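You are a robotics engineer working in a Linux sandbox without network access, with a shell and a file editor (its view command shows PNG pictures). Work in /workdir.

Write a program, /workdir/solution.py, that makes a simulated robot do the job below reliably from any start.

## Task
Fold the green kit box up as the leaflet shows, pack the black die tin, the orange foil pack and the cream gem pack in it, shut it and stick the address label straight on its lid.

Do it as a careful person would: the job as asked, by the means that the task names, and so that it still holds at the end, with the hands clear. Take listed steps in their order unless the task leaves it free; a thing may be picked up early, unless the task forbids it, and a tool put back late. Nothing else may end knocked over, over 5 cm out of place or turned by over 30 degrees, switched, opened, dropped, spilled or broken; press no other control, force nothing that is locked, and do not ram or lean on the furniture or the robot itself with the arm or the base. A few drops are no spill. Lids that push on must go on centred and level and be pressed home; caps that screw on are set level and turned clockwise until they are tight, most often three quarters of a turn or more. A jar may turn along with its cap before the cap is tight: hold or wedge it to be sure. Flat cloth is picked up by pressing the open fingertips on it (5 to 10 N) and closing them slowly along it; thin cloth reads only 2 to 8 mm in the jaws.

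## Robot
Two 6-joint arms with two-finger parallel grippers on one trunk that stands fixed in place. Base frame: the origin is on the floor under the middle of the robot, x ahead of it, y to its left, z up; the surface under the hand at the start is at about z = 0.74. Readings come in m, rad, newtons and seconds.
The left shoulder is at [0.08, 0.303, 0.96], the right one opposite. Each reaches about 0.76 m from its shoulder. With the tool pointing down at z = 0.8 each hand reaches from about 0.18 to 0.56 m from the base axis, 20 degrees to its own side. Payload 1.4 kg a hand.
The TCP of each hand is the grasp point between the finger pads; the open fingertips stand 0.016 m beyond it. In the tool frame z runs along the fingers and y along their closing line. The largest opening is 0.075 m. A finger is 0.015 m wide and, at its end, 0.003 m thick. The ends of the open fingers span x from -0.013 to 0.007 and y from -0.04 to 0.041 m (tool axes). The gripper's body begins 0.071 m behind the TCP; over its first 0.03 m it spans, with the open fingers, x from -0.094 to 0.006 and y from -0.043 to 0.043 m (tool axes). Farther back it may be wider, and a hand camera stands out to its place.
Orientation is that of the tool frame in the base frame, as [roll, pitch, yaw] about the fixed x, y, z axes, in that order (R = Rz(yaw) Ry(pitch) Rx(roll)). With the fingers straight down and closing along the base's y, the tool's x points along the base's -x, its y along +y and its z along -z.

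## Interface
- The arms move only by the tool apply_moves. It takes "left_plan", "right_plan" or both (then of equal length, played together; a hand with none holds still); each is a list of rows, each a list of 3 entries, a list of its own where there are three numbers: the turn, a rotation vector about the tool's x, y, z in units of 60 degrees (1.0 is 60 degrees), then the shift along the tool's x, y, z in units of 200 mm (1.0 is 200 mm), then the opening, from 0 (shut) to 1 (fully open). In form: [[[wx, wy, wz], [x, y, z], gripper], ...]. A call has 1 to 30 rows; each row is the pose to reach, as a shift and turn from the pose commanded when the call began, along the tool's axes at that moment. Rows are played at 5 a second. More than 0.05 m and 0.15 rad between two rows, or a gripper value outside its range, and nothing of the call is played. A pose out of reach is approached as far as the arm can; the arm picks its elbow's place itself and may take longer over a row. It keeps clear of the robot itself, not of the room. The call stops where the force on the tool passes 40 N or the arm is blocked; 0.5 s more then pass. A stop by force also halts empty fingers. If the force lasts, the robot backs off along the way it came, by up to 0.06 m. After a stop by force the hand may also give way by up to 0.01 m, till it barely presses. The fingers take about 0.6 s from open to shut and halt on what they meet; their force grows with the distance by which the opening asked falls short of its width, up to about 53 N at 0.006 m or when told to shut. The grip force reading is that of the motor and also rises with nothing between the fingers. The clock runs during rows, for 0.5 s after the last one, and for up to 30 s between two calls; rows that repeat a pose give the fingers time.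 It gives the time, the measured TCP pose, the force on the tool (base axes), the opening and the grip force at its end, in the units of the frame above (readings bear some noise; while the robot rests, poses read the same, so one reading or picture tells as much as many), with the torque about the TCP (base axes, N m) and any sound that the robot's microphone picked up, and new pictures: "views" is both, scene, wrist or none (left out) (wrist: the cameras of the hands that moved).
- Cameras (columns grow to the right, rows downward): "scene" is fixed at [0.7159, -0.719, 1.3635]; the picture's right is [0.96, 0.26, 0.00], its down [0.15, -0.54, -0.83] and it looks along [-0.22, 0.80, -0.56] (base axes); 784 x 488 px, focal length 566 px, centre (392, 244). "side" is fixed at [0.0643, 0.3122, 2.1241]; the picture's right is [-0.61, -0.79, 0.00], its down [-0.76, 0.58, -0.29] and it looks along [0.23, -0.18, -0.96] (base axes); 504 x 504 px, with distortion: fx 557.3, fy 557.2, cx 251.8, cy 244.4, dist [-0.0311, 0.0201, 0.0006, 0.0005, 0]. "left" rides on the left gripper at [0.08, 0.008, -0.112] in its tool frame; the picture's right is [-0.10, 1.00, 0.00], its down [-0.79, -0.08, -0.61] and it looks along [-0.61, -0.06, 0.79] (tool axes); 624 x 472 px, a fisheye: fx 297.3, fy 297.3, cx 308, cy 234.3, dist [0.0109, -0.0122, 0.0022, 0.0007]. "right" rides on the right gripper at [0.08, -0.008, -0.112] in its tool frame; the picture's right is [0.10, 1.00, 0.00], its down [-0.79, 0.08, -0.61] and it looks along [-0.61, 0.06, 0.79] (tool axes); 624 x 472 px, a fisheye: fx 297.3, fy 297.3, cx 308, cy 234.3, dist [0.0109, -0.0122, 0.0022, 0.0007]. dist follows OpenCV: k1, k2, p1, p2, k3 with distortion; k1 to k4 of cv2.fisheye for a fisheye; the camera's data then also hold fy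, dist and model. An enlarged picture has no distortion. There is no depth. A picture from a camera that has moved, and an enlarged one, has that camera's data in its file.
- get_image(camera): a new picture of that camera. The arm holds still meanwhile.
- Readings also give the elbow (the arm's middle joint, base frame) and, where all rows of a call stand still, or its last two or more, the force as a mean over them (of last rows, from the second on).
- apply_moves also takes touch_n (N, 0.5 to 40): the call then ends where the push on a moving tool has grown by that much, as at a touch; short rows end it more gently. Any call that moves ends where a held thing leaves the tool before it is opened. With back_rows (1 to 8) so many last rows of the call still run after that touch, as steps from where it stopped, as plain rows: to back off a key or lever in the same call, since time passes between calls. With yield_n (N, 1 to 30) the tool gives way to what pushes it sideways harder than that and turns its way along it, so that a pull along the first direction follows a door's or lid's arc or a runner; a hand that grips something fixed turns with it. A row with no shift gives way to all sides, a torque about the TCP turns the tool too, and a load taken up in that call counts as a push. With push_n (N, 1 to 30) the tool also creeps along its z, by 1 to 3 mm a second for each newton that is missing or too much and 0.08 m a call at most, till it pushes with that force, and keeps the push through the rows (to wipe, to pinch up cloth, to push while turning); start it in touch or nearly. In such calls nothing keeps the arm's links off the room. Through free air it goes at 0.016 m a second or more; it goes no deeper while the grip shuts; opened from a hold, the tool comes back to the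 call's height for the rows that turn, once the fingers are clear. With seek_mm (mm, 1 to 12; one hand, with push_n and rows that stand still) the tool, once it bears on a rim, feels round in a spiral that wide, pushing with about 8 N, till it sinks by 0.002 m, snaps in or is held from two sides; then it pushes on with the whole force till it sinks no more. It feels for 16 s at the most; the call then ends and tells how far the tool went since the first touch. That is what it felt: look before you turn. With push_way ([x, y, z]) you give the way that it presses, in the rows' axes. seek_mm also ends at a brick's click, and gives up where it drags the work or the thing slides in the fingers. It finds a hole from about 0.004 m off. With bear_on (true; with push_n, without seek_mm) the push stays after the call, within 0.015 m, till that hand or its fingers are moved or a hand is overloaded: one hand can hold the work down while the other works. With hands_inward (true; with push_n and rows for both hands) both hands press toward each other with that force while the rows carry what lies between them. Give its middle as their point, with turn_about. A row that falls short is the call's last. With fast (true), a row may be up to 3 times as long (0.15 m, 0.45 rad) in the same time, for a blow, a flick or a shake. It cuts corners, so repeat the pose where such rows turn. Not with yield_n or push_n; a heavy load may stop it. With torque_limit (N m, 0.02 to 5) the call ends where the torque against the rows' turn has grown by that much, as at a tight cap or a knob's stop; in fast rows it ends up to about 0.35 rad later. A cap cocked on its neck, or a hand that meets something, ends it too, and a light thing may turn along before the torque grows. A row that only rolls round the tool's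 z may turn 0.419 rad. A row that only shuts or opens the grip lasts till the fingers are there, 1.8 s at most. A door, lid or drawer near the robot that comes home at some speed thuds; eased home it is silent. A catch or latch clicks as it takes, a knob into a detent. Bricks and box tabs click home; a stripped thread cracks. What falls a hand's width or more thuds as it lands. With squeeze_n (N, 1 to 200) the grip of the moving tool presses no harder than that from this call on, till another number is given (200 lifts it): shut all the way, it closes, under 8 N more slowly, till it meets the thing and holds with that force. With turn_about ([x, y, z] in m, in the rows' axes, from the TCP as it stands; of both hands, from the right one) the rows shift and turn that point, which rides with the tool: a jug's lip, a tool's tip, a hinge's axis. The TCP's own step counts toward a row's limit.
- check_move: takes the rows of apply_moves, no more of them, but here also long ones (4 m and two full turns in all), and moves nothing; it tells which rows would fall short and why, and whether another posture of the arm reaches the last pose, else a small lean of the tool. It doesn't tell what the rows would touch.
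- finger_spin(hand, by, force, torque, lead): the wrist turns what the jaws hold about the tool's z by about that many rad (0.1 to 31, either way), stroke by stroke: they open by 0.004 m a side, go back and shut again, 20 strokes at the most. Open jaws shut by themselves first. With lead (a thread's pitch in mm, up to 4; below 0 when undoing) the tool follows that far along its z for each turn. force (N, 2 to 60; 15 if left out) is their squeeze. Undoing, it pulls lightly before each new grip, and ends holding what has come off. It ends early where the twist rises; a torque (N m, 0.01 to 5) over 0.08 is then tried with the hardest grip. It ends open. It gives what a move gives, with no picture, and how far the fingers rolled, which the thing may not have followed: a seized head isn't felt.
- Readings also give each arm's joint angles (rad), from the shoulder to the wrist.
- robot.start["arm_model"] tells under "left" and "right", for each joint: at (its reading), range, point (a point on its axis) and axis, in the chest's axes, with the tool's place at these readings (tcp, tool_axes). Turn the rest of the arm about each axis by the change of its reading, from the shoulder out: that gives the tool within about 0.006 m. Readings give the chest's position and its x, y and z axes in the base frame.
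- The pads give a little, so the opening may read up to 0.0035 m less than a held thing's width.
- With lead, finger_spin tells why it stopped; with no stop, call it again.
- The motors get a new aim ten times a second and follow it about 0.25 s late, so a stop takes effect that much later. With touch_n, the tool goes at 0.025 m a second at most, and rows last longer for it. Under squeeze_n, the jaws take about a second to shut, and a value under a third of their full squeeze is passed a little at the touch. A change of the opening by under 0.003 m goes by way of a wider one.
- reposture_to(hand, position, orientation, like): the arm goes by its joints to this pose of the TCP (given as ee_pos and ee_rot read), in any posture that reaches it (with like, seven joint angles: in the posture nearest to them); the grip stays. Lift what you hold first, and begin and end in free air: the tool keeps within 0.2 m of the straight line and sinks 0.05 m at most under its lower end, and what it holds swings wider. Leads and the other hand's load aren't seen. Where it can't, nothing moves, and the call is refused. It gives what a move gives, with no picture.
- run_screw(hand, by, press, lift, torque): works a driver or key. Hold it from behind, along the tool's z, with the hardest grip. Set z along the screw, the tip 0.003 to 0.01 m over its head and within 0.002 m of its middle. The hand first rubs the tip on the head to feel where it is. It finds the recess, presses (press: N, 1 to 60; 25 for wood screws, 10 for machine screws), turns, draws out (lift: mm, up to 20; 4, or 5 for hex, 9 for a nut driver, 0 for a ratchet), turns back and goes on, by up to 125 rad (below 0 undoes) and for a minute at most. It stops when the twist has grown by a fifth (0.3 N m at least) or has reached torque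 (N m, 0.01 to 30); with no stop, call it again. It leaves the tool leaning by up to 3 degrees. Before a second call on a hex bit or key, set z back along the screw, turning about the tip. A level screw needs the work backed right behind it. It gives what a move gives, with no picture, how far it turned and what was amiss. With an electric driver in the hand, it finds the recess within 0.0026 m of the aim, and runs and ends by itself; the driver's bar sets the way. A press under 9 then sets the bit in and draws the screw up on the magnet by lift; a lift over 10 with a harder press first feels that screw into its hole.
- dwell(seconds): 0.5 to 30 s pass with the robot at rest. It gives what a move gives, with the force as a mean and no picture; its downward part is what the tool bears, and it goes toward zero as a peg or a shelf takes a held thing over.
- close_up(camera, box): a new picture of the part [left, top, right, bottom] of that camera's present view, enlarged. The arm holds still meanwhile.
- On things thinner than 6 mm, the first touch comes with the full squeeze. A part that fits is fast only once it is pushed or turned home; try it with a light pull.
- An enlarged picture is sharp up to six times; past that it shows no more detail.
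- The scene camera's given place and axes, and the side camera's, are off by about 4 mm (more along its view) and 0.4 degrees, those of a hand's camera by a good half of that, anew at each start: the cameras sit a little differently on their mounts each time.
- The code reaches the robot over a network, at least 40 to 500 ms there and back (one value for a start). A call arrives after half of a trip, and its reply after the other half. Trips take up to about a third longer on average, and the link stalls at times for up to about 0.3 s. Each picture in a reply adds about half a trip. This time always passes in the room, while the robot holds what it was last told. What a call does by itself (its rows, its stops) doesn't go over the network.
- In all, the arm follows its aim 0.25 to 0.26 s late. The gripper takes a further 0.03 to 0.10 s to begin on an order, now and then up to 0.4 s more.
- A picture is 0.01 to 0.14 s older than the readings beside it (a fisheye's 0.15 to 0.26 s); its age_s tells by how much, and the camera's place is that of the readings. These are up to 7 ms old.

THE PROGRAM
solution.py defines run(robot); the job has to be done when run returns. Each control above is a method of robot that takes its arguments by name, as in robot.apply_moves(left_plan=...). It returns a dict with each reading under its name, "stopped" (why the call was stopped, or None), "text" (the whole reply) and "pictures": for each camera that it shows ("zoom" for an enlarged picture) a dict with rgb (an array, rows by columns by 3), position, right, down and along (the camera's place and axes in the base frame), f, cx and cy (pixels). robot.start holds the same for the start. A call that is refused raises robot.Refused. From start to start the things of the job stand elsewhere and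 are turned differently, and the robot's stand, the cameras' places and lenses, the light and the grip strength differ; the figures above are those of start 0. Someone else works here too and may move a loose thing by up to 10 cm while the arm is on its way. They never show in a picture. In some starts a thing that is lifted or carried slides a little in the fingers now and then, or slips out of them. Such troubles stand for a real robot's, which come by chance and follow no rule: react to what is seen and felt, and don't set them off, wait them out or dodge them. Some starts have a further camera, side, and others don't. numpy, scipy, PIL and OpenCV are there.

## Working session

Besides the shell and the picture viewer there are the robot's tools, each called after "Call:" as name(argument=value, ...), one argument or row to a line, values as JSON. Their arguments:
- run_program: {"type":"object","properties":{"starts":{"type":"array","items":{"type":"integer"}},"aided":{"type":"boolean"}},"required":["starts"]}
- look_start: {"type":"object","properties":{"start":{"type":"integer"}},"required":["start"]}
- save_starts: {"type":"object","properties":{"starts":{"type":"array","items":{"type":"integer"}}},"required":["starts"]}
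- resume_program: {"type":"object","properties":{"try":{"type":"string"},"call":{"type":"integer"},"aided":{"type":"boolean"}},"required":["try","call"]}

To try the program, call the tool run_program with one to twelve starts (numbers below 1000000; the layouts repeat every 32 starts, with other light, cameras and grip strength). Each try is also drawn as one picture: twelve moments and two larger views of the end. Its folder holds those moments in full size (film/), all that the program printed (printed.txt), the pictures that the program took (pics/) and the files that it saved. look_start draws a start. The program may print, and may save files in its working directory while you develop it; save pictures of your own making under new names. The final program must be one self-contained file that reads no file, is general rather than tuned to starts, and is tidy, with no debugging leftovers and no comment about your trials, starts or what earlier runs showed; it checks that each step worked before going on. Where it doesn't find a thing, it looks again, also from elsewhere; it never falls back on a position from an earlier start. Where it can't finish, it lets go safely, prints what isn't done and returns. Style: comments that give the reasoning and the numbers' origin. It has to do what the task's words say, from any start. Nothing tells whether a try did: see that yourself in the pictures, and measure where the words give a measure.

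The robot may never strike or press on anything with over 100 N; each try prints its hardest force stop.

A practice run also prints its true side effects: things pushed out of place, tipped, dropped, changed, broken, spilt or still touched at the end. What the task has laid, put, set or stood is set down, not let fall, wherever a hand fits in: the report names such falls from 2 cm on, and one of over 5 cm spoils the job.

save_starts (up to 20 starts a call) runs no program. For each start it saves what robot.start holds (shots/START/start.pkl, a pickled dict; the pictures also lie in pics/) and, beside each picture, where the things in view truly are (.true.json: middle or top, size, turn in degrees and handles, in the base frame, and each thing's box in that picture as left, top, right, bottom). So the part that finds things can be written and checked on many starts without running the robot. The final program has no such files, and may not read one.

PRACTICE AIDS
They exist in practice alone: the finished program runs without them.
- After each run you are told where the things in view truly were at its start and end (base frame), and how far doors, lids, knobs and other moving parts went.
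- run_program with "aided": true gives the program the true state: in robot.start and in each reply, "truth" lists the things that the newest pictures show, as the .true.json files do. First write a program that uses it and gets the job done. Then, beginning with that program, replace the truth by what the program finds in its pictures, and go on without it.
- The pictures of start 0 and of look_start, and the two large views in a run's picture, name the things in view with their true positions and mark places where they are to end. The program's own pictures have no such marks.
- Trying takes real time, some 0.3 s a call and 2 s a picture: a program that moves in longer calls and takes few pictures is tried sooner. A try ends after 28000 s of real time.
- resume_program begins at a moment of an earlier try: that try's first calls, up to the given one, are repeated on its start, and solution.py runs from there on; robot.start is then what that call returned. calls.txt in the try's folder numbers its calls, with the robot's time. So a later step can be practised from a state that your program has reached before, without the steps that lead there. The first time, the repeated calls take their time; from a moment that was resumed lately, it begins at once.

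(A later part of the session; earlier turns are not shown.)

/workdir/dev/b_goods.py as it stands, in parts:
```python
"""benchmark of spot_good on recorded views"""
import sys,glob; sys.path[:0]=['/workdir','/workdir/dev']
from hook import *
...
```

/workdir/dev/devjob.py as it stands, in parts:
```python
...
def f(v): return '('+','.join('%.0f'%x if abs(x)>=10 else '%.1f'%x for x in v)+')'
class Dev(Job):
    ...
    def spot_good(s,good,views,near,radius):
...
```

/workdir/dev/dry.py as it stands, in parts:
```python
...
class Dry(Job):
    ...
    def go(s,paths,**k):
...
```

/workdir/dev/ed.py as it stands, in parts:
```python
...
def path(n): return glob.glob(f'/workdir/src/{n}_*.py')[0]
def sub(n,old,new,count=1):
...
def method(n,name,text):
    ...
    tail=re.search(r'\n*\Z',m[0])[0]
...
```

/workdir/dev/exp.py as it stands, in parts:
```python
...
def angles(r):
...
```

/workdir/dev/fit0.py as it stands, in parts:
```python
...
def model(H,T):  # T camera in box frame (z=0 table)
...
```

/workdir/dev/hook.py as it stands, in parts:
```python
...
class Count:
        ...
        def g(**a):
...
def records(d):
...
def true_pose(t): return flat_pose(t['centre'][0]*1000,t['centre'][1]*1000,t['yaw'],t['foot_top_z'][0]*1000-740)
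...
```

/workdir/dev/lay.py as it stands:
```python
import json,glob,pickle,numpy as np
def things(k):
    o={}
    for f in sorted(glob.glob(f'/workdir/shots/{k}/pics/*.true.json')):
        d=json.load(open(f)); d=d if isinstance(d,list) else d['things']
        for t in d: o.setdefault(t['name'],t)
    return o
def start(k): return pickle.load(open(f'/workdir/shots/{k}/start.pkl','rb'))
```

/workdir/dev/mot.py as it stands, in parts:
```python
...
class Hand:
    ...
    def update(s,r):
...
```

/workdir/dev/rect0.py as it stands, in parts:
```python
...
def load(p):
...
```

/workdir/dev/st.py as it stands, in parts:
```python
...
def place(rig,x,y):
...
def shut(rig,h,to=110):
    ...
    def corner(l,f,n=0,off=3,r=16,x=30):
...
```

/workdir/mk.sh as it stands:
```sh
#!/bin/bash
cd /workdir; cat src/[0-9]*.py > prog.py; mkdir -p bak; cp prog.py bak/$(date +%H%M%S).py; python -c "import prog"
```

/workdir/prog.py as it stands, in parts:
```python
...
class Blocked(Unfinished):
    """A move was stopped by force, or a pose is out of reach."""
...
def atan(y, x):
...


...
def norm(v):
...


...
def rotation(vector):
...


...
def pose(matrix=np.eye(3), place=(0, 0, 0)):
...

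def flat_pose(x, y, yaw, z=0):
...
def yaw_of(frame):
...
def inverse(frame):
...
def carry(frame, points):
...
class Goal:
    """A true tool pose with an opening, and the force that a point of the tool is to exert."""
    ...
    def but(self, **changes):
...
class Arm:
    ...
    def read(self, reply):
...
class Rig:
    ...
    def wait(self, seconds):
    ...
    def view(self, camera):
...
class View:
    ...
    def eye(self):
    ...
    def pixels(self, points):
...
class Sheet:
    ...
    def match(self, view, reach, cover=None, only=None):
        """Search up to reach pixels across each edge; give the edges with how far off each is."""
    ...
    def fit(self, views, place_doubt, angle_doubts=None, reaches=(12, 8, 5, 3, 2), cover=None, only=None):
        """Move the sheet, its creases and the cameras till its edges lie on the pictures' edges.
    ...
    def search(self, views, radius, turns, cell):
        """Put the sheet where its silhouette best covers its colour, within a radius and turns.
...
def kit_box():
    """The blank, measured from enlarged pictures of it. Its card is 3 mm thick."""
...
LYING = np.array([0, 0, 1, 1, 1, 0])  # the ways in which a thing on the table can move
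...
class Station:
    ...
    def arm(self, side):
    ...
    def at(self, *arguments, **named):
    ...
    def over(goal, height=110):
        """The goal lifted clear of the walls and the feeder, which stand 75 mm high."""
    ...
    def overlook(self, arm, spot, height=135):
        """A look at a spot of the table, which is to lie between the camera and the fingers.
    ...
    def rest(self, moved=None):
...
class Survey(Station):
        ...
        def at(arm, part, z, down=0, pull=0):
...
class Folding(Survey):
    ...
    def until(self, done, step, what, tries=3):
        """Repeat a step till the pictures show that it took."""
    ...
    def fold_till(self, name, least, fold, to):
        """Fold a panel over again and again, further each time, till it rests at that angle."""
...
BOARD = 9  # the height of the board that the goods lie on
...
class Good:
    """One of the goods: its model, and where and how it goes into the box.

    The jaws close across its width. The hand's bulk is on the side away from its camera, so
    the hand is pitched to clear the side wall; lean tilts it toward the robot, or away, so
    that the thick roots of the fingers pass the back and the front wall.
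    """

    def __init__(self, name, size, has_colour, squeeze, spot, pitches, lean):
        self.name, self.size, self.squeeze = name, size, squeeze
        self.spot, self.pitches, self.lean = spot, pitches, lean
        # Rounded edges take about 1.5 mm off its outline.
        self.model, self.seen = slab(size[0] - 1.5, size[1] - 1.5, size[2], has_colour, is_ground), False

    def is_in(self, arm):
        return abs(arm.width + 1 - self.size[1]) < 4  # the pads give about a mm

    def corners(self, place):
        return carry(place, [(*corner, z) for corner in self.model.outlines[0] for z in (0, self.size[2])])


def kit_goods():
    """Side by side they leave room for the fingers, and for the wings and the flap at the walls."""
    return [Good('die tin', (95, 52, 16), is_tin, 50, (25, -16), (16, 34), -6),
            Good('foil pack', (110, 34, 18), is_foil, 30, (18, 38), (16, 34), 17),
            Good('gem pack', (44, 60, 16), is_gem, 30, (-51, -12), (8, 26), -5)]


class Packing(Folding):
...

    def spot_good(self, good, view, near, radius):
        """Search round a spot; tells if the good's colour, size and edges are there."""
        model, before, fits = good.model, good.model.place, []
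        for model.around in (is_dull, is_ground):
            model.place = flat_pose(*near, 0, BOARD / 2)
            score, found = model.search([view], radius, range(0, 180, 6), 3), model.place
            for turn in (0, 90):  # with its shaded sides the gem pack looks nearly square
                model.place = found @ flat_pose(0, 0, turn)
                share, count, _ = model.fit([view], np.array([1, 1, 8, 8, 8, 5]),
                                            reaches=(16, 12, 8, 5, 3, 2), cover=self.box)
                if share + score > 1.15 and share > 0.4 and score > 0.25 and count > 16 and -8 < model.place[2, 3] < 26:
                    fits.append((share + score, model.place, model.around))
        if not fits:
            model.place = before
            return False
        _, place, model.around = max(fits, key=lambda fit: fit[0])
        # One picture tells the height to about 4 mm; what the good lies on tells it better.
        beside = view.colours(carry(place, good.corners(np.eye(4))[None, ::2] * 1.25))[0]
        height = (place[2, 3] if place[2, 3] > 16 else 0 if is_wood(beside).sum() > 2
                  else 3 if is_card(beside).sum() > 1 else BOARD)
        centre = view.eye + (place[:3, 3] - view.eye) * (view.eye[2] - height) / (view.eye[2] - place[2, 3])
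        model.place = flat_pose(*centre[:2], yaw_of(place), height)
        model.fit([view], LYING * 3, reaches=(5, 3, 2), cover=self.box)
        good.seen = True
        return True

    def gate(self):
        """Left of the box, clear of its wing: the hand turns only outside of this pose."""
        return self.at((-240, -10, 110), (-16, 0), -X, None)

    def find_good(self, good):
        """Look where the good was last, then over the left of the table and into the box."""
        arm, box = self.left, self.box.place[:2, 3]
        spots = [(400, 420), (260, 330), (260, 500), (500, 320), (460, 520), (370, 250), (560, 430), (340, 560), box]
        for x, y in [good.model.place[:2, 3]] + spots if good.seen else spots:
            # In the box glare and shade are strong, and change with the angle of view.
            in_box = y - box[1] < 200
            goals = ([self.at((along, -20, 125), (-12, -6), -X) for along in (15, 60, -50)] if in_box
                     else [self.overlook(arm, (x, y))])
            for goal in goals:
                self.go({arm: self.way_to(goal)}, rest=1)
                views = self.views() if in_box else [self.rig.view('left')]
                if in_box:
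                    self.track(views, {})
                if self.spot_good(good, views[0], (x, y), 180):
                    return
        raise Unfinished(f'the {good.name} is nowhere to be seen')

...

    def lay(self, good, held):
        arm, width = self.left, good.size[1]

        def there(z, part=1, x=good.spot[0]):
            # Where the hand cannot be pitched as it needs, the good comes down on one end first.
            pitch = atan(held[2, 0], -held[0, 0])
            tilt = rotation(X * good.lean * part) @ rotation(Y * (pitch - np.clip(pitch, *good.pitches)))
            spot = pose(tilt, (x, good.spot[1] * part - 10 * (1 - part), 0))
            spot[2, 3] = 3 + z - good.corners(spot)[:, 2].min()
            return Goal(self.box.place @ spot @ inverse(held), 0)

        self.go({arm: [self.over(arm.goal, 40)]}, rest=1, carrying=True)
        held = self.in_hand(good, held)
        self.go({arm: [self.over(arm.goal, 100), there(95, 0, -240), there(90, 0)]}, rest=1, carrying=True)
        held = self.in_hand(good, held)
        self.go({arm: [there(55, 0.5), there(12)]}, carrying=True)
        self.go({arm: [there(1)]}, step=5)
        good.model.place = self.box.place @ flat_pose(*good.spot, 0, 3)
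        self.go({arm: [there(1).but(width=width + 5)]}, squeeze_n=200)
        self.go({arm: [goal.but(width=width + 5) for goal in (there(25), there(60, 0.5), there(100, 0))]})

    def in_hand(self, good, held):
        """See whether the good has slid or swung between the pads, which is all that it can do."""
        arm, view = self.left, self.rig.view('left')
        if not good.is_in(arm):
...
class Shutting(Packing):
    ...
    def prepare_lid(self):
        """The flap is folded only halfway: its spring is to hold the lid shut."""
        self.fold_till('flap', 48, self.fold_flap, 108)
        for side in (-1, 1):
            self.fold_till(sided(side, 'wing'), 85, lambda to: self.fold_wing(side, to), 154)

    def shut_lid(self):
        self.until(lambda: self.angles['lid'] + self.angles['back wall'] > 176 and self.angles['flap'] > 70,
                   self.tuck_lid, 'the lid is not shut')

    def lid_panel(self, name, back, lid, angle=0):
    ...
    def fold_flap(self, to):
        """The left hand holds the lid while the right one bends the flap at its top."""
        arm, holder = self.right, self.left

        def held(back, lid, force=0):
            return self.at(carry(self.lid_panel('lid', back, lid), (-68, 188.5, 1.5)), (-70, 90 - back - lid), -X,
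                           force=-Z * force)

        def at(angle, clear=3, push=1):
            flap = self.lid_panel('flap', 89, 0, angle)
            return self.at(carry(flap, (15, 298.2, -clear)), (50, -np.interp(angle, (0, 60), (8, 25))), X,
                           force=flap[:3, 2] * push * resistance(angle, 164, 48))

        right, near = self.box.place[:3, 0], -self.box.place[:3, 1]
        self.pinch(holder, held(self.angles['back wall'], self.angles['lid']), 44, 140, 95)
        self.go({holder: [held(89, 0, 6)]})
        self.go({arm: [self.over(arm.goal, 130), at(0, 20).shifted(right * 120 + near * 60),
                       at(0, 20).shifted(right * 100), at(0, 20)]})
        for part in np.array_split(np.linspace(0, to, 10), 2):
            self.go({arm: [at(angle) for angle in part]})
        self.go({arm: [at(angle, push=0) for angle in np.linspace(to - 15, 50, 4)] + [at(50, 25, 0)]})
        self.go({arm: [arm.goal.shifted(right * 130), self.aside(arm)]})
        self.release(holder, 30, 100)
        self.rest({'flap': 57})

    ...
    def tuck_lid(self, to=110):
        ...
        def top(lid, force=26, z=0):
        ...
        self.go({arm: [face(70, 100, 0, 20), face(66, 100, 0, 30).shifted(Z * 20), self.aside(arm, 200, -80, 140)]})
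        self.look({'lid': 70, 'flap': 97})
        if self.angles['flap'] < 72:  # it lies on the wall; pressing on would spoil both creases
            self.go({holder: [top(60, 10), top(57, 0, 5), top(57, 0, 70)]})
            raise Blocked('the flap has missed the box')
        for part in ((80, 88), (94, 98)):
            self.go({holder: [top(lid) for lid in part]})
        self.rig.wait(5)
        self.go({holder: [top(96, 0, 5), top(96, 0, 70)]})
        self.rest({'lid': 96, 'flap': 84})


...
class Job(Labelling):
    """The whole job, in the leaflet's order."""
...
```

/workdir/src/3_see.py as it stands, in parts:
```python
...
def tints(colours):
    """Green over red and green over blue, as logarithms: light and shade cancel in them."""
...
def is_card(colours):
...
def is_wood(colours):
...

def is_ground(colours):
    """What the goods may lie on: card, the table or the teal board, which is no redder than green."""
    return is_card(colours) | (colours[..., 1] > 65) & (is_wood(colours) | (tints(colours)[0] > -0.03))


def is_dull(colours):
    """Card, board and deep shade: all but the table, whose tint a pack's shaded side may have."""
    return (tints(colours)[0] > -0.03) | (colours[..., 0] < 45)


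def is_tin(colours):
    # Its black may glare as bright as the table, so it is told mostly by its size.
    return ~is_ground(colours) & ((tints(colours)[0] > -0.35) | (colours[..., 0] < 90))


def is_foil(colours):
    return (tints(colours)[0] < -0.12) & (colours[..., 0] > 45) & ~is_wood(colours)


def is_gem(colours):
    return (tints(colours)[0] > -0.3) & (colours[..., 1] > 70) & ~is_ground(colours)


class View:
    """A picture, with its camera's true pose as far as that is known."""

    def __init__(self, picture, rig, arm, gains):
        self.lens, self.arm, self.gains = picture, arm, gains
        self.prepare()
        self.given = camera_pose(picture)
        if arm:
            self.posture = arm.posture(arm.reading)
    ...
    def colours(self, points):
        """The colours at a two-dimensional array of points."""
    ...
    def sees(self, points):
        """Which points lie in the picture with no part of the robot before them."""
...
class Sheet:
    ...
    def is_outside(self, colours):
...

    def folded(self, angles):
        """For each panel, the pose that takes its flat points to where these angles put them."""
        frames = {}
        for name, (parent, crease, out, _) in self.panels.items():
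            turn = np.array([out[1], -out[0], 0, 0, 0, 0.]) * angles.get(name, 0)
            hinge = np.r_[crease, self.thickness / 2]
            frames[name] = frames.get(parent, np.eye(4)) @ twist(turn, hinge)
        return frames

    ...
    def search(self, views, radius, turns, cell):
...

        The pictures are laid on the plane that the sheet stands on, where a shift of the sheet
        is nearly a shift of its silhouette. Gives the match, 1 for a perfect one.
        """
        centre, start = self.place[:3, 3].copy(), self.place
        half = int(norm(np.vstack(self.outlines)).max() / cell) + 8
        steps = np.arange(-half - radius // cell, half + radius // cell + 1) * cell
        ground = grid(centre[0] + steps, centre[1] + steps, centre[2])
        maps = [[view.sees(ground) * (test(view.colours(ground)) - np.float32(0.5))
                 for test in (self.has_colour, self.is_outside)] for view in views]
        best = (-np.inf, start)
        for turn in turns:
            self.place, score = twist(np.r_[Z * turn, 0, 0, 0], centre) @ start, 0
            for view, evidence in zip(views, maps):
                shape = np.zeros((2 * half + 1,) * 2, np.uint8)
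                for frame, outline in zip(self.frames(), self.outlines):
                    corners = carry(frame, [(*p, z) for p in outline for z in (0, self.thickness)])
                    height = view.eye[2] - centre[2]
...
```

```bash
cd /workdir; cat dev/ed.py; cat > /tmp/e.py <<'EOF'
import sys; sys.path[:0]=['/workdir/dev']
from ed import *
s=open('/workdir/src/3_see.py').read()
a=s.index('def is_ground'); b=s.index('class View')
s=s[:a]+'''def is_ground(colours):
    """What the goods may lie on: card, the table or the teal board."""
    return is_card(colours) | (colours[..., 1] > 65) & (is_wood(colours) | (tints(colours)[0] > -0.03))


def is_dull(colours):
    """Card, board and deep shade: all but the table, whose tint the cream pack has in some lights."""
    return (tints(colours)[0] > -0.03) | (colours[..., 0] < 45)


def is_lining(colours):
    """The inside of the box, down to its darkest corner."""
    return is_card(colours) | (tints(colours)[0] > 0.1)


def is_tin(colours):
    # Its black may glare as bright as the table, so it is told mostly by its size.
    return (tints(colours)[0] > -0.4) | (colours[..., 0] < 90)


def is_foil(colours):
    return (tints(colours)[0] < -0.12) & (colours[..., 0] > 45) & ~is_wood(colours)


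def is_gem(colours):
    return (tints(colours)[0] > -0.35) & (colours[..., 1] > 70)


'''+s[b:]
s=s.replace('''        maps = [[view.sees(ground) * (test(view.colours(ground)) - np.float32(0.5))
                 for test in (self.has_colour, self.is_outside)] for view in views]
''','''        maps = [[view.sees(ground) * (test(view.colours(ground)) - np.float32(0.5))
                 for test in (self.is_inside, self.is_outside)] for view in views]
''')
s=s.replace('''    def folded(self, angles):''','''    def is_inside(self, colours):
        return self.has_colour(colours) & ~self.is_outside(colours)

    def folded(self, angles):''')
open('/workdir/src/3_see.py','w').write(s)
sub(6,'for model.around in (is_dull, is_ground):','for model.around in (is_lining, is_dull, is_ground):')
EOF
python3 /tmp/e.py; ./mk.sh; python3 dev/b_goods.py 6
```

```text
"""edit helpers: method(file,name,text) replaces a whole method; sub(file,old,new) must match once"""
import re,glob
def path(n): return glob.glob(f'/workdir/src/{n}_*.py')[0]
def sub(n,old,new,count=1):
    p=path(n); s=open(p).read(); assert s.count(old)==count,(s.count(old),old); open(p,'w').write(s.replace(old,new))
def method(n,name,text):
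    p=path(n); s=open(p).read(); m=re.search(rf'^    def {name}\(.*?(?=^    def |^    @|^\S|\Z)',s,re.S|re.M); assert m,name
    tail=re.search(r'\n*\Z',m[0])[0]
    open(p,'w').write(s[:m.start()]+(text.strip('\n')+tail if text else tail[2:])+s[m.end():])
die tin out visible 26 found 26 | part 25 found 7 | wrong 0
die tin box visible 49 found 49 | part 61 found 7 | wrong 2
   WRONG 097_start2 330 (-12,462,6.0,-61) s0.18 0.00/0 0.00/0 s0.39 0.70/19 0.04/1 s0.41 0.93/25 0.00/0 0.89/24
   WRONG 098_start12 418 (-3.3,29,-0.0,-2.6) s0.71 0.46/26 0.00/0 s0.54 0.39/22 0.04/2 s0.59 0.48/27 0.09/4 0.64/36
foil pack out visible 48 found 48 | part 34 found 16 | wrong 0
foil pack box visible 33 found 33 | part 35 found 5 | wrong 0
gem pack out visible 68 found 68 | part 60 found 14 | wrong 4
   WRONG 098_start15 292 (-191,-49,-0.0,8.2) s0.17 0.00/0 0.00/0 s0.74 0.50/19 0.47/18 s0.67 0.53/20 0.47/18 0.50/19
   WRONG 098_start19 284 (-178,-1.4,0.0,7.0) s0.18 0.00/0 0.00/0 s0.35 0.53/16 0.84/26 s0.45 0.34/12 0.29/8 0.81/25
   WRONG 098_start42 342 (21,-622,-6.0,47) s0.56 0.12/2 0.41/11 s0.58 0.64/18 0.38/10 s0.25 0.00/0 0.00/0 0.64/18
   WRONG 098_start42 366 (22,-620,-6.0,47) s0.58 0.45/10 0.42/11 s0.57 0.46/12 0.64/18 s0.26 0.00/0 0.00/0 0.64/18
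gem pack box visible 5 found 5 | part 35 found 8 | wrong 0
```

```bash
cd /workdir; python3 - <<'EOF'
import sys; sys.path[:0]=['/workdir/dev']
from ed import *
sub(3,"(tints(colours)[0] > -0.35) & (colours[..., 1] > 70)","(tints(colours)[0] > -0.35) & (colours[..., 1] > 95)")
EOF
./mk.sh; python3 dev/b_goods.py 6; cat > /tmp/q.py <<'EOF'
import pickle,numpy as np,re
R=pickle.load(open('/tmp/b_goods.pkl','rb'))
def best(r):
    t=r['log'].split(); c=[]; s=0
    for x in (t[:-1] if r['ok'] else t):
        if x[0]=='s': s=float(x[1:])
        else: a,b=x.split('/'); c.append((s+float(a),s,float(a),int(b)))
    return max(c)
for g in('die tin','foil pack','gem pack'):
    S=[r for r in R if r['good']==g]; right=[r for r in S if r['ok'] and np.linalg.norm(r['e'][:2])<25 and abs(r['e'][3])<8]
    print(g,'right lowest',[(r['run'][4:],r['n'],r['vis'],np.round(best(r),2).tolist()) for r in sorted(right,key=best)[:5]])
    W=[r for r in S if not any(r is x for x in right)]
    print(g,'other highest',[(r['run'][4:],r['n'],r['own'],np.round(best(r),2).tolist()) for r in sorted(W,key=best)[-5:]])
EOF
python3 /tmp/q.py
```

```text
die tin out visible 26 found 26 | part 25 found 7 | wrong 0
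die tin box visible 49 found 49 | part 61 found 7 | wrong 2
   WRONG 097_start2 330 (-12,462,6.0,-61) s0.18 0.00/0 0.00/0 s0.39 0.70/19 0.04/1 s0.41 0.93/25 0.00/0 0.89/24
   WRONG 098_start12 418 (-3.3,29,-0.0,-2.6) s0.71 0.46/26 0.00/0 s0.54 0.39/22 0.04/2 s0.59 0.48/27 0.09/4 0.64/36
foil pack out visible 48 found 48 | part 34 found 16 | wrong 0
foil pack box visible 33 found 33 | part 35 found 5 | wrong 0
gem pack out visible 68 found 68 | part 60 found 12 | wrong 2
   WRONG 098_start42 342 (21,-622,-6.0,47) s0.55 0.41/9 0.41/11 s0.58 0.64/18 0.38/10 s0.25 0.00/0 0.00/0 0.64/18
   WRONG 098_start42 366 (22,-620,-6.0,47) s0.57 0.45/10 0.42/11 s0.56 0.46/12 0.64/18 s0.26 0.00/0 0.00/0 0.64/18
gem pack box visible 5 found 5 | part 35 found 8 | wrong 0
die tin right lowest [('start41', 323, False, [1.24, 0.69, 0.55, 22.0]), ('start39', 281, True, [1.28, 0.76, 0.52, 29.0]), ('start12', 298, False, [1.35, 0.52, 0.83, 30.0]), ('start16', 367, True, [1.43, 0.81, 0.62, 35.0]), ('start2', 307, True, [1.44, 0.83, 0.61, 34.0])]
die tin other highest [('start10', 320, True, [1.09, 0.47, 0.62, 26.0]), ('start35', 342, False, [1.1, 0.26, 0.84, 16.0]), ('start13', 310, True, [1.1, 0.42, 0.68, 19.0]), ('start12', 418, False, [1.17, 0.71, 0.46, 26.0]), ('start2', 330, False, [1.34, 0.41, 0.93, 25.0])]
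foil pack right lowest [('start6', 324, False, [1.15, 0.54, 0.61, 22.0]), ('start39', 320, True, [1.16, 0.33, 0.83, 44.0]), ('start14', 305, True, [1.18, 0.73, 0.45, 24.0]), ('start13', 304, False, [1.22, 0.32, 0.9, 19.0]), ('start14', 332, True, [1.22, 0.73, 0.49, 26.0])]
foil pack other highest [('start19', 284, False, [0.86, 0.19, 0.67, 6.0]), ('start35', 288, False, [0.86, 0.3, 0.56, 10.0]), ('start35', 312, True, [0.88, 0.3, 0.58, 11.0]), ('start15', 340, False, [0.96, 0.14, 0.82, 9.0]), ('start6', 348, True, [1.13, 0.55, 0.58, 21.0])]
gem pack right lowest [('start11', 340, False, [1.19, 0.4, 0.79, 27.0]), ('start11', 386, False, [1.26, 0.44, 0.82, 28.0]), ('start2', 353, False, [1.31, 0.6, 0.71, 17.0]), ('start2', 330, False, [1.32, 0.61, 0.71, 17.0]), ('start19', 281, True, [1.33, 0.8, 0.53, 20.0])]
gem pack other highest [('start15', 292, False, [1.11, 0.61, 0.5, 19.0]), ('start16', 441, True, [1.16, 0.57, 0.59, 16.0]), ('start42', 366, False, [1.2, 0.56, 0.64, 18.0]), ('start42', 342, False, [1.22, 0.58, 0.64, 18.0]), ('start35', 342, True, [1.26, 0.33, 0.93, 14.0])]
```

```bash
cd /workdir; cat > dev/v_fit.py <<'EOF'
"""v_fit.py run:call ... : overlay of the good's fit"""
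import sys; sys.path[:0]=['/workdir','/workdir/dev']
from hook import *
from devjob import f
ims=[]; job=Job.__new__(Job); job.box=kit_box(); job.angles=job.box.angles
for a in sys.argv[1:]:
    run,n=a.split(':'); ns=[int(x) for x in n.split(',')]
    for r in records('/workdir/runs/'+run):
        if r['n'] in ns and r['tag']=='good':
            job.box.place=r['place']; job.angles.update(r['angles']); v=r['views'][0]; g={g.name:g for g in kit_goods()}[r['good']]
            ok=job.spot_good(g,v,r['gplace'][:2,3],r['radius']); m=g.model; K=3
            im=cv2.resize(np.clip(v.lens['rgb'][...,::-1]*1.4,0,255).astype(np.uint8),None,fx=K,fy=K,interpolation=cv2.INTER_CUBIC)
            panel,points,across,pixel,miss=m.match(v,4,job.box); u,w=v.pixels(points)
            for x,y,k in zip(u,w,miss): cv2.circle(im,(int((x+.5)*K*16),int((y+.5)*K*16)),24,(0,255,255) if abs(k)<1.5 else (255,0,255),-1,cv2.LINE_AA,4)
            x,y=v.pixels(m.place[:3,3]); x=int(np.clip(x*K,240,624*K-240)); y=int(np.clip(y*K,280,472*K-280)); ims.append(im[y-280:y+280,x-240:x+240])
            t=[t for k,t in r['truth'].items() if k.endswith(g.name)][0]; P=true_pose(t); print(a,ok,m.around.__name__,f(m.place[:3,3]-P[:3,3]))
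        if r['n']>=max(ns): break
cv2.imwrite('/tmp/a.png',np.hstack(ims))
EOF
python3 dev/v_fit.py 098_start16:367 098_start39:281 098_start12:304
```

```text
098_start16:367 True is_ground (11,-6.6,0.0)
098_start39:281 True is_ground (-3.1,7.9,0.0)
098_start12:304 True is_dull (0.3,0.8,0.0)
```

View /tmp/a.png

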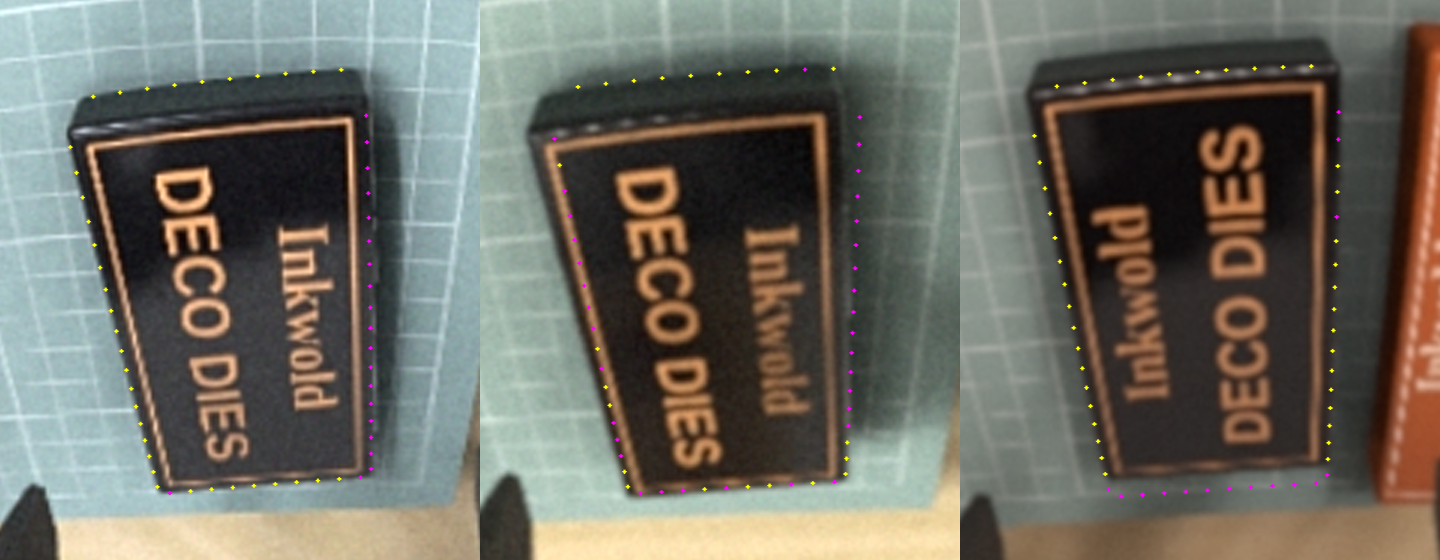

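```bash
cd /workdir; grep -n "def fold_till" -A22 src/5_fold.py; for d in runs/098_*; do echo $d $(sed -n '/== pack_goods/,$p' $d/log.txt | grep ' look ' | grep -o 'flap [0-9/?-]*\|lid [0-9/?-]*\|[LR]wing [0-9/?-]*' | tr '\n' ' ' | cut -c1-220); done; sed -n '/== prepare_lid/,/== shut_lid/p' runs/098_start5/log.txt | head -24 | cut -c1-190;  sed -n '/== prepare_lid/,/== shut_lid/p' runs/098_start39/log.txt | head -24 | cut -c1-190
```

```text
94:    def fold_till(self, name, least, fold, to):
95-        """Fold a panel over again and again, further each time, till it rests at that angle."""
96-        def step():
97-            nonlocal to
98-            fold(to)
99-            if self.angles[name] > least - 20:
100-                to += np.clip(least - self.angles[name], 0, 10)
101-
102-        self.until(lambda: self.angles[name] > least, step, f'the {name} does not stand', 5)
103-
104-    def prise_sides(self):
105-        """While all else is flat and out of the way, lift the edges that are needed later."""
106-        for side in (1, -1):
107-            arm, out = self.arm(side), side * X
108-            wall, ear = sided(side, 'inner wall'), sided(side, 'back ear')
109-
110-            def lift_wall():
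111-                self.prise(arm, out * 174.1, out, 67.1, NEAR, 42)
112-                self.rest({wall: 14})
113-
114-            def lift_ear():
115-                self.prise(arm, out * 95 + Y * 90, out, 57.4, NEAR, 36, pitch=25)
116-                self.rest({ear: 12})
runs/098_start11 flap 55/? Lwing 88/88 Rwing 92/90 lid 72/73 flap 105/98 lid 97/? flap 79/?
runs/098_start12
runs/098_start14 flap 53/? Lwing 89/88 Rwing 90/89 lid 71/73 flap 104/98 lid 97/? flap 79/?
runs/098_start15 flap 55/? Lwing 90/89 Rwing 89/88 lid 72/73 flap 104/98 lid 97/? flap 79/?
runs/098_start16
runs/098_start17 lid 1/? flap 53/? Lwing 86/86 Rwing 89/88 lid 92/74 flap 116/98 Lwing 92/89 lid 94/? flap 81/? Lwing 92/89 lid 97/? Lwing 92/89
runs/098_start19 flap 55/? Lwing 90/89 Rwing 94/93 lid 73/74 flap 104/98 lid 97/? flap 105/?
runs/098_start33 flap 53/? Lwing 91/90 Rwing 91/90 lid 67/68 flap 55/53 lid 46/? flap 77/? Rwing 94/90 Lwing 94/90 lid 71/73 flap 53/51 Lwing 93/90 lid 48/? flap 53/? Rwing 96/90 Lwing 97/90 lid 72/73 flap 52/51 Lwing 95/90 lid 49/? flap
runs/098_start39 lid 1/? flap 54/? Lwing 87/87 Rwing 91/90 lid 81/81 flap 119/95 lid 84/? flap 90/? lid 83/98 flap 86/82 Lwing 92/89 lid 86/? flap 88/? Lwing 93/89 Lwing 93/89 Lwing 93/89
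runs/098_start41 lid 1/? flap 53/? Lwing 91/90 Rwing 90/89 lid 73/74 flap 104/97 lid 97/? flap 102/? flap 106/?
runs/098_start42 flap 57/? Lwing 90/90 Rwing 90/89 lid 72/73 flap 104/98 lid 96/? flap 106/?
runs/098_start5 lid 1/? flap 53/? Lwing 93/92 Rwing 92/91 lid 59/59 flap 52/54 Lwing 95/92 lid 42/? flap 56/? Rwing -2/91 Lwing 99/92 lid 66/68 flap 57/53 Lwing 101/92 lid 45/? flap 57/? Rwing -1/91 Lwing 100/92 lid 70/73 flap 55/49 Lwi
== prepare_lid call 410 t 800
  . 411 tuck_lid R (30,92,215) e(1.5,-1,-0.3) r1 F(-0,1,2) w0.0
  . 412 tuck_lid R (30,-44,141) e(-1.9,4.7,3.1) r2 F(-1,4,1) w0.0
  . 413 tuck_lid L (-93,16,92) e(0.4,3.7,-0.5) r0 F(-0,-0,2) w74.5
  . 414 tuck_lid L (-93,16,70) e(1.5,0.1,3.4) r1 F(-2,-2,7) w74.3
  . 415 tuck_lid L (-93,16,72) e(-1.4,-2.8,-3) r1 F(-1,2,21) w73.1
  . 416 tuck_lid R (-35,-71,166) e(0.5,-1.9,0.8) r0 F(2,-1,2) w0.0
  . 417 tuck_lid R (-35,-42,109) e(0.3,15,6) r4 F(2,-2,3) w0.0
  . 418 tuck_lid R (-35,-51,78) e(-3.5,20,13) r6 F(0,0,4) w0.0 L (-93,16,72) e(0.2,-1.7,-1.9) r1 F(-1,0,22) w73.8
  . 419 tuck_lid R (200,-80,140) e(0.4,-0.6,-0.4) r1 F(1,-3,-0) w0.0
 look 423 0.56 769 (377,14,-92) err (1.4,-6.6,4.2) back 89/89 lid 59/59 flap 52/54 Lfrontear 83/90 Lbackear 84/90 Linner 99/89 Lwing 95/92
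  . 424 tuck_lid L (-93,16,142) e(-0.8,0.8,-5.3) r0 F(0,-0,-2) w74.5
 look 429 0.54 1046 (374,12,-92) err (1.2,-4.5,1.5) front 90/90 back 90/? lid 42/? flap 56/? Rfrontear 83/90 Rbackear 103/? Router 90/90 Rwalltop 91/89 Rinner 95/90 Rwing -2/91 Lfrontear 82/
  . 430 tuck_lid R (30,-26,182) e(-2,-1.6,0.9) r0 F(1,1,2) w0.0
  . 431 tuck_lid R (30,-44,141) e(1.2,-0.1,-0.4) r1 F(1,0,3) w0.0
  . 432 tuck_lid L (-93,16,92) e(0.1,2,2.1) r0 F(-0,-0,2) w74.5
  . 433 tuck_lid L (-93,16,70) e(1.1,0.3,3.2) r1 F(-2,-1,6) w74.3
  . 434 tuck_lid L (-93,16,72) e(-1.5,-2.1,-3) r1 F(-2,1,23) w73.1
  . 435 tuck_lid R (-35,-71,164) e(-0.4,-3.3,-1.4) r0 F(4,-2,-1) w0.0
  . 436 tuck_lid R (-35,-42,109) e(2.1,12,5.2) r3 F(2,-1,2) w0.0
  . 437 tuck_lid R (-35,-51,78) e(-3.3,17,12) r5 F(1,1,3) w0.0 L (-93,16,72) e(-0.1,-1.4,-2.3) r1 F(-2,1,24) w73.8
  . 438 tuck_lid R (200,-80,140) e(-1.5,-0.3,-0.1) r0 F(1,-4,0) w0.0
 look 442 0.57 719 (371,12,-92) err (1.4,-4.3,-1.2) lid 66/68 flap 57/53 Lfrontear 83/90 Lbackear 57/90 Linner 93/89 Lwing 101/92
  . 443 tuck_lid L (-93,16,142) e(-4,-0.8,-0.6) r1 F(1,2,-2) w74.5
== prepare_lid call 443 t 715
  . 444 tuck_lid R (30,91,215) e(-0.2,2.9,1.3) r1 F(0,-1,1) w0.0
  . 445 tuck_lid R (30,-44,141) e(-0.1,5.6,3.6) r2 F(-1,2,3) w0.0
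  . 446 tuck_lid L (-93,16,92) e(-0.8,0,1.1) r1 F(1,1,4) w74.5
  . 447 tuck_lid L (-93,16,70) e(0.1,-0.6,3.1) r0 F(-1,-0,5) w74.5
  . 448 tuck_lid L (-93,16,72) e(-3.1,-1.9,-3.3) r1 F(-1,-1,24) w73.0
  . 449 tuck_lid R (-35,-71,165) e(0.7,-2.2,0.6) r0 F(4,-2,-1) w0.0
  . 450 tuck_lid R (-35,-42,109) e(-0.5,-6,0.7) r2 F(3,-6,5) w0.0
  . 451 tuck_lid R (-35,-43,107) e(0,-5.1,0.6) r2 F(3,-9,5) w0.0
  . 452 tuck_lid R (-35,-51,78) e(3.9,-1.7,-2.3) r1 F(3,-5,5) w0.0 L (-93,16,72) e(0.5,0.2,-2.2) r0 F(-1,-1,23) w73.7
  . 453 tuck_lid R (200,-80,140) e(-1.3,-0.7,0.3) r1 F(-1,0,-0) w0.0
 look 457 0.49 602 (385,16,-87) err (1.3,-5.3,1.8) lid 81/81 flap 119/95 Lfrontear 84/90 Lbackear 84/90 Lwalltop 85/88
  . 458 tuck_lid L (-93,16,72) e(2.2,4.9,-1.7) r1 F(-2,1,21) w74.1
  . 459 tuck_lid L (-93,16,72) e(3,4.9,-2.1) r2 F(-2,-0,23) w74.5
  . 461 tuck_lid L (-93,16,142) e(-1,1.9,-1.3) r1 F(-0,-1,-2) w74.5
 look 466 0.61 838 (387,15,-87) err (1.2,-3.6,4.2) back 91/? lid 84/? flap 90/? Rinner 95/90 Lfrontear 84/90
  . 467 tuck_lid R (30,-47,159) e(-0.5,2.4,-0.3) r1 F(-2,-1,1) w0.0
  . 468 tuck_lid R (30,-44,136) e(2.9,1.6,-1.7) r1 F(0,2,1) w0.0
  . 469 tuck_lid L (-93,16,92) e(1.7,0.7,-0.6) r0 F(-1,-4,1) w73.7
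  . 470 tuck_lid L (-93,16,70) e(1.7,-0.7,3.1) r0 F(-0,-1,7) w73.7
  . 471 tuck_lid L (-93,16,72) e(-1.3,-2.8,-3.6) r1 F(-1,1,21) w72.6
  . 472 tuck_lid R (-35,-74,151) e(3.5,-1.5,-0.7) r1 F(2,-2,1) w0.0
  . 473 tuck_lid R (-35,-42,109) e(3.9,13,1.8) r3 F(1,-3,0) w0.0
  . 474 tuck_lid R (-35,-51,78) e(1.6,15,7) r4 F(0,-0,1) w0.0 L (-93,16,72) e(0.7,-2.1,-2) r1 F(-1,-1,23) w73.0
```

```bash
cd /workdir; cat > /tmp/e.py <<'EOF'
import sys; sys.path[:0]=['/workdir/dev']
from ed import *
sub(6,'''    that the thick roots of the fingers pass the back and the front wall.
    """

    def __init__(self, name, size, has_colour, squeeze, spot, pitches, lean):
        self.name, self.size, self.squeeze = name, size, squeeze
        self.spot, self.pitches, self.lean = spot, pitches, lean
''','''    that the thick roots of the fingers pass the back and the front wall. It is lowered by
    slide to the left of its spot, so that it pushes a neighbour aside and does not land on it.
    """

    def __init__(self, name, size, has_colour, squeeze, spot, pitches, lean, slide=0):
        self.name, self.size, self.squeeze = name, size, squeeze
        self.spot, self.pitches, self.lean, self.slide = spot, pitches, lean, slide
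''')
sub(6,"(-51, -12), (8, 26), -5)]","(-50, -12), (8, 20), -5, 11)]")
method(6,'spot_good','''
    def spot_good(self, good, view, near, radius):
        """Search round a spot; tells if the good's colour, size and edges are there."""
        model, before, fits = good.model, good.model.place, []
        for model.around in (is_lining, is_dull, is_ground):
            model.place = flat_pose(*near, 0, BOARD / 2)
            score, found = model.search([view], radius, range(0, 180, 6), 3), model.place
            for turn in (0, 90) if score > 0.45 else ():  # with its sides the gem pack looks square
                model.place = found @ flat_pose(0, 0, turn)
                share, count, _ = model.fit([view], np.array([1, 1, 8, 8, 8, 5]),
                                            reaches=(16, 12, 8, 5, 3, 2), cover=self.box)
                # A like-coloured part of another good comes to a sum of 1.2 at most.
                if share + score > 1.23 and count > 16 and -8 < model.place[2, 3] < 26:
                    fits.append((share + score, model.place, model.around))
        if not fits:
            model.place = before
            return False
        _, place, model.around = max(fits, key=lambda fit: fit[0])
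        # One picture tells the height to about 4 mm; what the good lies on tells it better.
        beside = view.colours(carry(place, good.corners(np.eye(4))[None, ::2] * 1.25))[0]
        height = (place[2, 3] if place[2, 3] > 16 else 0 if is_wood(beside).sum() > 2
                  else 3 if is_card(beside).sum() > 1 else BOARD)
        ray = place[:3, 3] - view.eye
        centre = view.eye + ray * (height - view.eye[2]) / ray[2]
        model.place = flat_pose(*centre[:2], yaw_of(place), height)
        model.fit([view], LYING * 3, reaches=(5, 3, 2), cover=self.box)
        good.seen = True
        return True
''')
sub(6,'''            goals = ([self.at((along, -20, 125), (-12, -6), -X) for along in (15, 60, -50)] if in_box
                     else [self.overlook(arm, (x, y))])
''','''            goals = ([self.at((good.spot[0] + along, -20, 125), (-12, -6), -X) for along in (0, 40, -40)]
                     if in_box else [self.overlook(arm, (x, y))])
''')
method(6,'lay','''
    def lay(self, good, held):
        arm, (x, y), wide = self.left, good.spot, good.size[1] + 5

        def there(z, part=1, along=x - good.slide):
            # Where the hand cannot be pitched as it needs, the good comes down on one end first.
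            pitch = atan(held[2, 0], -held[0, 0])
            tilt = rotation(X * good.lean * part) @ rotation(Y * (pitch - np.clip(pitch, *good.pitches)))
            spot = pose(tilt, (along, y * part - 10 * (1 - part), 0))
            spot[2, 3] = 3 + z - good.corners(spot)[:, 2].min()
            return Goal(self.box.place @ spot @ inverse(held), 0)

        self.go({arm: [self.over(arm.goal, 40)]}, rest=1, carrying=True)
        held = self.in_hand(good, held)
        self.go({arm: [self.over(arm.goal, 100), there(95, 0, -240), there(90, 0, x)]}, rest=1, carrying=True)
        held = self.in_hand(good, held)
        self.go({arm: [there(55, 0.5), there(20)]}, carrying=True)
        self.go({arm: [there(5), there(4, along=x), there(1, along=x)]}, step=5)
        if self.miss(arm)[2] > 7:
            raise Blocked(f'the {good.name} does not come down on the floor')
        good.model.place = self.box.place @ flat_pose(x, y, 0, 3)
        self.go({arm: [arm.goal.but(width=wide)]}, squeeze_n=200)
        self.go({arm: [there(z, part, x).but(width=wide) for z, part in ((25, 1), (60, 0.5), (100, 0))]})
''')
sub(7,'''        """The flap is folded only halfway: its spring is to hold the lid shut."""
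        self.fold_till('flap', 48, self.fold_flap, 108)
''','''        """The flap's spring is to hold the lid shut, so it is folded only to about 62 degrees.

        Under 55 a finger that pushes it would slide off, with the lid giving way instead.
        """
        self.fold_till('flap', 58.5, self.fold_flap, 110)
''')
sub(7,'''        self.until(lambda: self.angles['lid'] + self.angles['back wall'] > 176 and self.angles['flap'] > 70,
                   self.tuck_lid, 'the lid is not shut')
''','''        """A lid whose flap is not inside springs open by 40 degrees."""
        self.until(lambda: self.angles['lid'] + self.angles['back wall'] > 176, self.tuck_lid, 'the lid is not shut')
''')
sub(7,'''            self.go({arm: [at(angle) for angle in part]})
        self.go({arm: [at(angle, push=0) for angle in np.linspace(to - 15, 50, 4)] + [at(50, 25, 0)]})
''','''            self.go({arm: [at(angle) for angle in part]})
        self.rig.wait(6)
        self.go({arm: [at(angle, push=0) for angle in np.linspace(to - 15, 55, 4)] + [at(55, 25, 0)]})
''')
sub(7,"self.rest({'flap': 57})","self.rest({'flap': 62})")
sub(7,'''        self.go({holder: [top(96, 0, 5), top(96, 0, 70)]})
''','''        self.go({holder: [top(96, 0, 5), top(96, 0, 70)]})
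        self.angles['back wall'] = back
''')
EOF
python3 /tmp/e.py; ./mk.sh; python3 dev/b_goods.py 6; cat dev/dry.py | head -60
```

```text
die tin out visible 26 found 26 | part 25 found 7 | wrong 0
die tin box visible 49 found 49 | part 61 found 5 | wrong 0
foil pack out visible 48 found 45 | part 34 found 12 | wrong 0
   miss 098_start14 305  0 248 s0.00 s0.73 0.45/24 0.00/0 s0.73 0.45/24 0.03/1
   miss 098_start14 332 own 0 250 s0.00 s0.73 0.49/26 0.00/0 s0.73 0.38/20 0.03/1
   miss 098_start39 320  0 297 s0.01 s0.27 s0.33
foil pack box visible 33 found 32 | part 35 found 4 | wrong 0
   miss 098_start12 418  0 287 s0.52 0.43/23 0.00/0 s0.67 0.56/30 0.05/2 s0.53 0.37/20 0.11/4
gem pack out visible 68 found 68 | part 60 found 8 | wrong 0
gem pack box visible 5 found 5 | part 35 found 8 | wrong 0
"""dry runs: reach, shelf, arm-arm gap, clearance to box and feeder"""
from hook import *
import lay
from scipy.ndimage import distance_transform_edt
_T=np.array([[-12,61,22,13],[-23,93,-4,10],[-1,64,-48,12],[-61,54,-49,9],[-97,31,-87,15],[-18,37,-100,11],[-43,11,-116,9],[-53,12,-188,58],[20,18,-113,8],[23,2,-167,12],[136,13,-126,0],[90,0,-126,15],[0,0,0,15],[0,30,-20,15]],float)
_T=np.vstack([_T,_T*[1,-1,1,1]])
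def gballs(a):
    T=_T.copy(); f=np.abs(T[:,1])>50; T[f,1]-=np.sign(T[f,1])*(75-a.width)/2
    F,P,A=a.chain(a.joints(a.reading)[0]); w=[P[2]+(P[3]-P[2])*u for u in (.7,.85,1)]+[(P[3]+carry(F,WRIST))/2]
    return np.vstack([carry(F,T[:,:3]),w]),np.r_[_T[:,3],45,70,68,43]
def gap(l,r):
    a,q=gballs(l); b,_=gballs(r); return (np.linalg.norm(a[:,None]-b,axis=-1)-q[:,None]-q).min()
CL={}
def cloud(w):
    w=int(round(w/2)*2)
    if w in CL: return CL[w]
    P={'tip':[],'finger':[],'body':[],'cam':[]}
    for z in np.arange(16,-70,-4.):
        xg=np.interp(-z,[-16,10,27,40,52],[-6.5,-28,-45,-60,-94]); t=np.interp(-z,[-16,12,30,46,50],[2.5,6.5,12,21,30])
        for x in np.linspace(xg,6,int((6-xg)/4)+2):
            for y in (w/2,w/2+t/2,w/2+t): P['tip' if z>-14 else 'finger']+=[(x,y,z),(x,-y,z)]
    def block(k,x,y,z):
        g=np.stack(np.meshgrid(*[np.linspace(a,b,int(abs(b-a)/5)+2) for a,b in (x,y,z)]),-1).reshape(-1,3)
        P[k]+=list(g[((g==g.min(0))|(g==g.max(0))).any(1)])
    block('body',(-94,6),(-45,45),(-88,-71)); block('body',(-94,-70),(-16,16),(-106,-88)); block('body',(-72,-16),(-27,27),(-200,-88)); block('cam',(78,107),(-25,25),(-142,-108)); block('cam',(0,80),(-8,8),(-135,-120))
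    CL[w]={k:np.array(v) for k,v in P.items()}; return CL[w]
def hand(a):
    o={k:carry(a.reading,v) for k,v in cloud(a.width).items()}
    F,P,A=a.chain(a.joints(a.reading)[0]); c=P[4]; ax=A[4]; u=A[3]; v=np.cross(ax,u); t=np.linspace(0,6.28,24)[:,None]; ring=np.cos(t)*u+np.sin(t)*v
    out=[c+ax*d+ring*30 for d in np.linspace(35,97,8)]+[c+ax*97+ring*15]; e=unit(P[2]-P[3]); v=np.cross(e,u)
    out+=[P[3]+e*d+(np.cos(t)*u+np.sin(t)*v)*34 for d in np.arange(-35,250,10)]
    o['arm']=np.vstack(out); return o
_B=kit_box(); GR={n:distance_transform_edt(_B.owner!=i) if 0 else distance_transform_edt(np.pad(_B.owner,40,constant_values=-1)!=i) for i,n in enumerate(_B.names)}
def clearance(a,box,skip=()):
    out={}; F=dict(zip(box.names,box.frames()))
    for k,P in hand(a).items():
        if k!='tip': out[k,'table']=P[:,2].min()
        for n,M in F.items():
            if any(b in n for b in skip) or (k=='tip' and M[2,2]>.99 and M[2,3]<5): continue
            q=carry(inverse(M),P); q=q[np.abs(q[:,2]-1.5)<15]
            if len(q):
                G=GR[n]; c=q[:,:2]-box.corner+40.5; d=G[np.clip(c[:,1],0,G.shape[0]-1).astype(int),np.clip(c[:,0],0,G.shape[1]-1).astype(int)]
                out[k,n]=np.hypot(d,np.maximum(0,np.abs(q[:,2]-1.5)-1.5)).min()
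    return out
class FakeRobot:
    Refused=KeyError; n=0
    def __init__(s): s.start=lay.start(5)
class Dry(Job):
    feeder=flat_pose(450,-900,-90,75); skip=None
    def __init__(s,x,y,yaw=-90):
        super().__init__(FakeRobot()); s.box.place=flat_pose(x,y,yaw); s.target=np.array([x,y,0]); s.issues={}; s.rig.play=s.play; s.rig.sync=lambda a:0; s.rig.wait=lambda t:0
        for a in s.rig.arms: a.goal=s.aside(a); a.reading=a.command=a.goal.tool; a.width=0
    def note(s,kind,v,worse=min):
        k=(s.where,kind); s.issues[k]=worse(s.issues.get(k,v),v)
    def go(s,paths,**k):
        f=sys._getframe(1)
        while f.f_code.co_name in('pinch','release','park','rest'): f=f.f_back
        s.where=f'{f.f_code.co_name}:{f.f_lineno-f.f_code.co_firstlineno}'; s.shut=k.get('squeeze_n')
        try: super().go(paths,**k)
        except Blocked as e:
```

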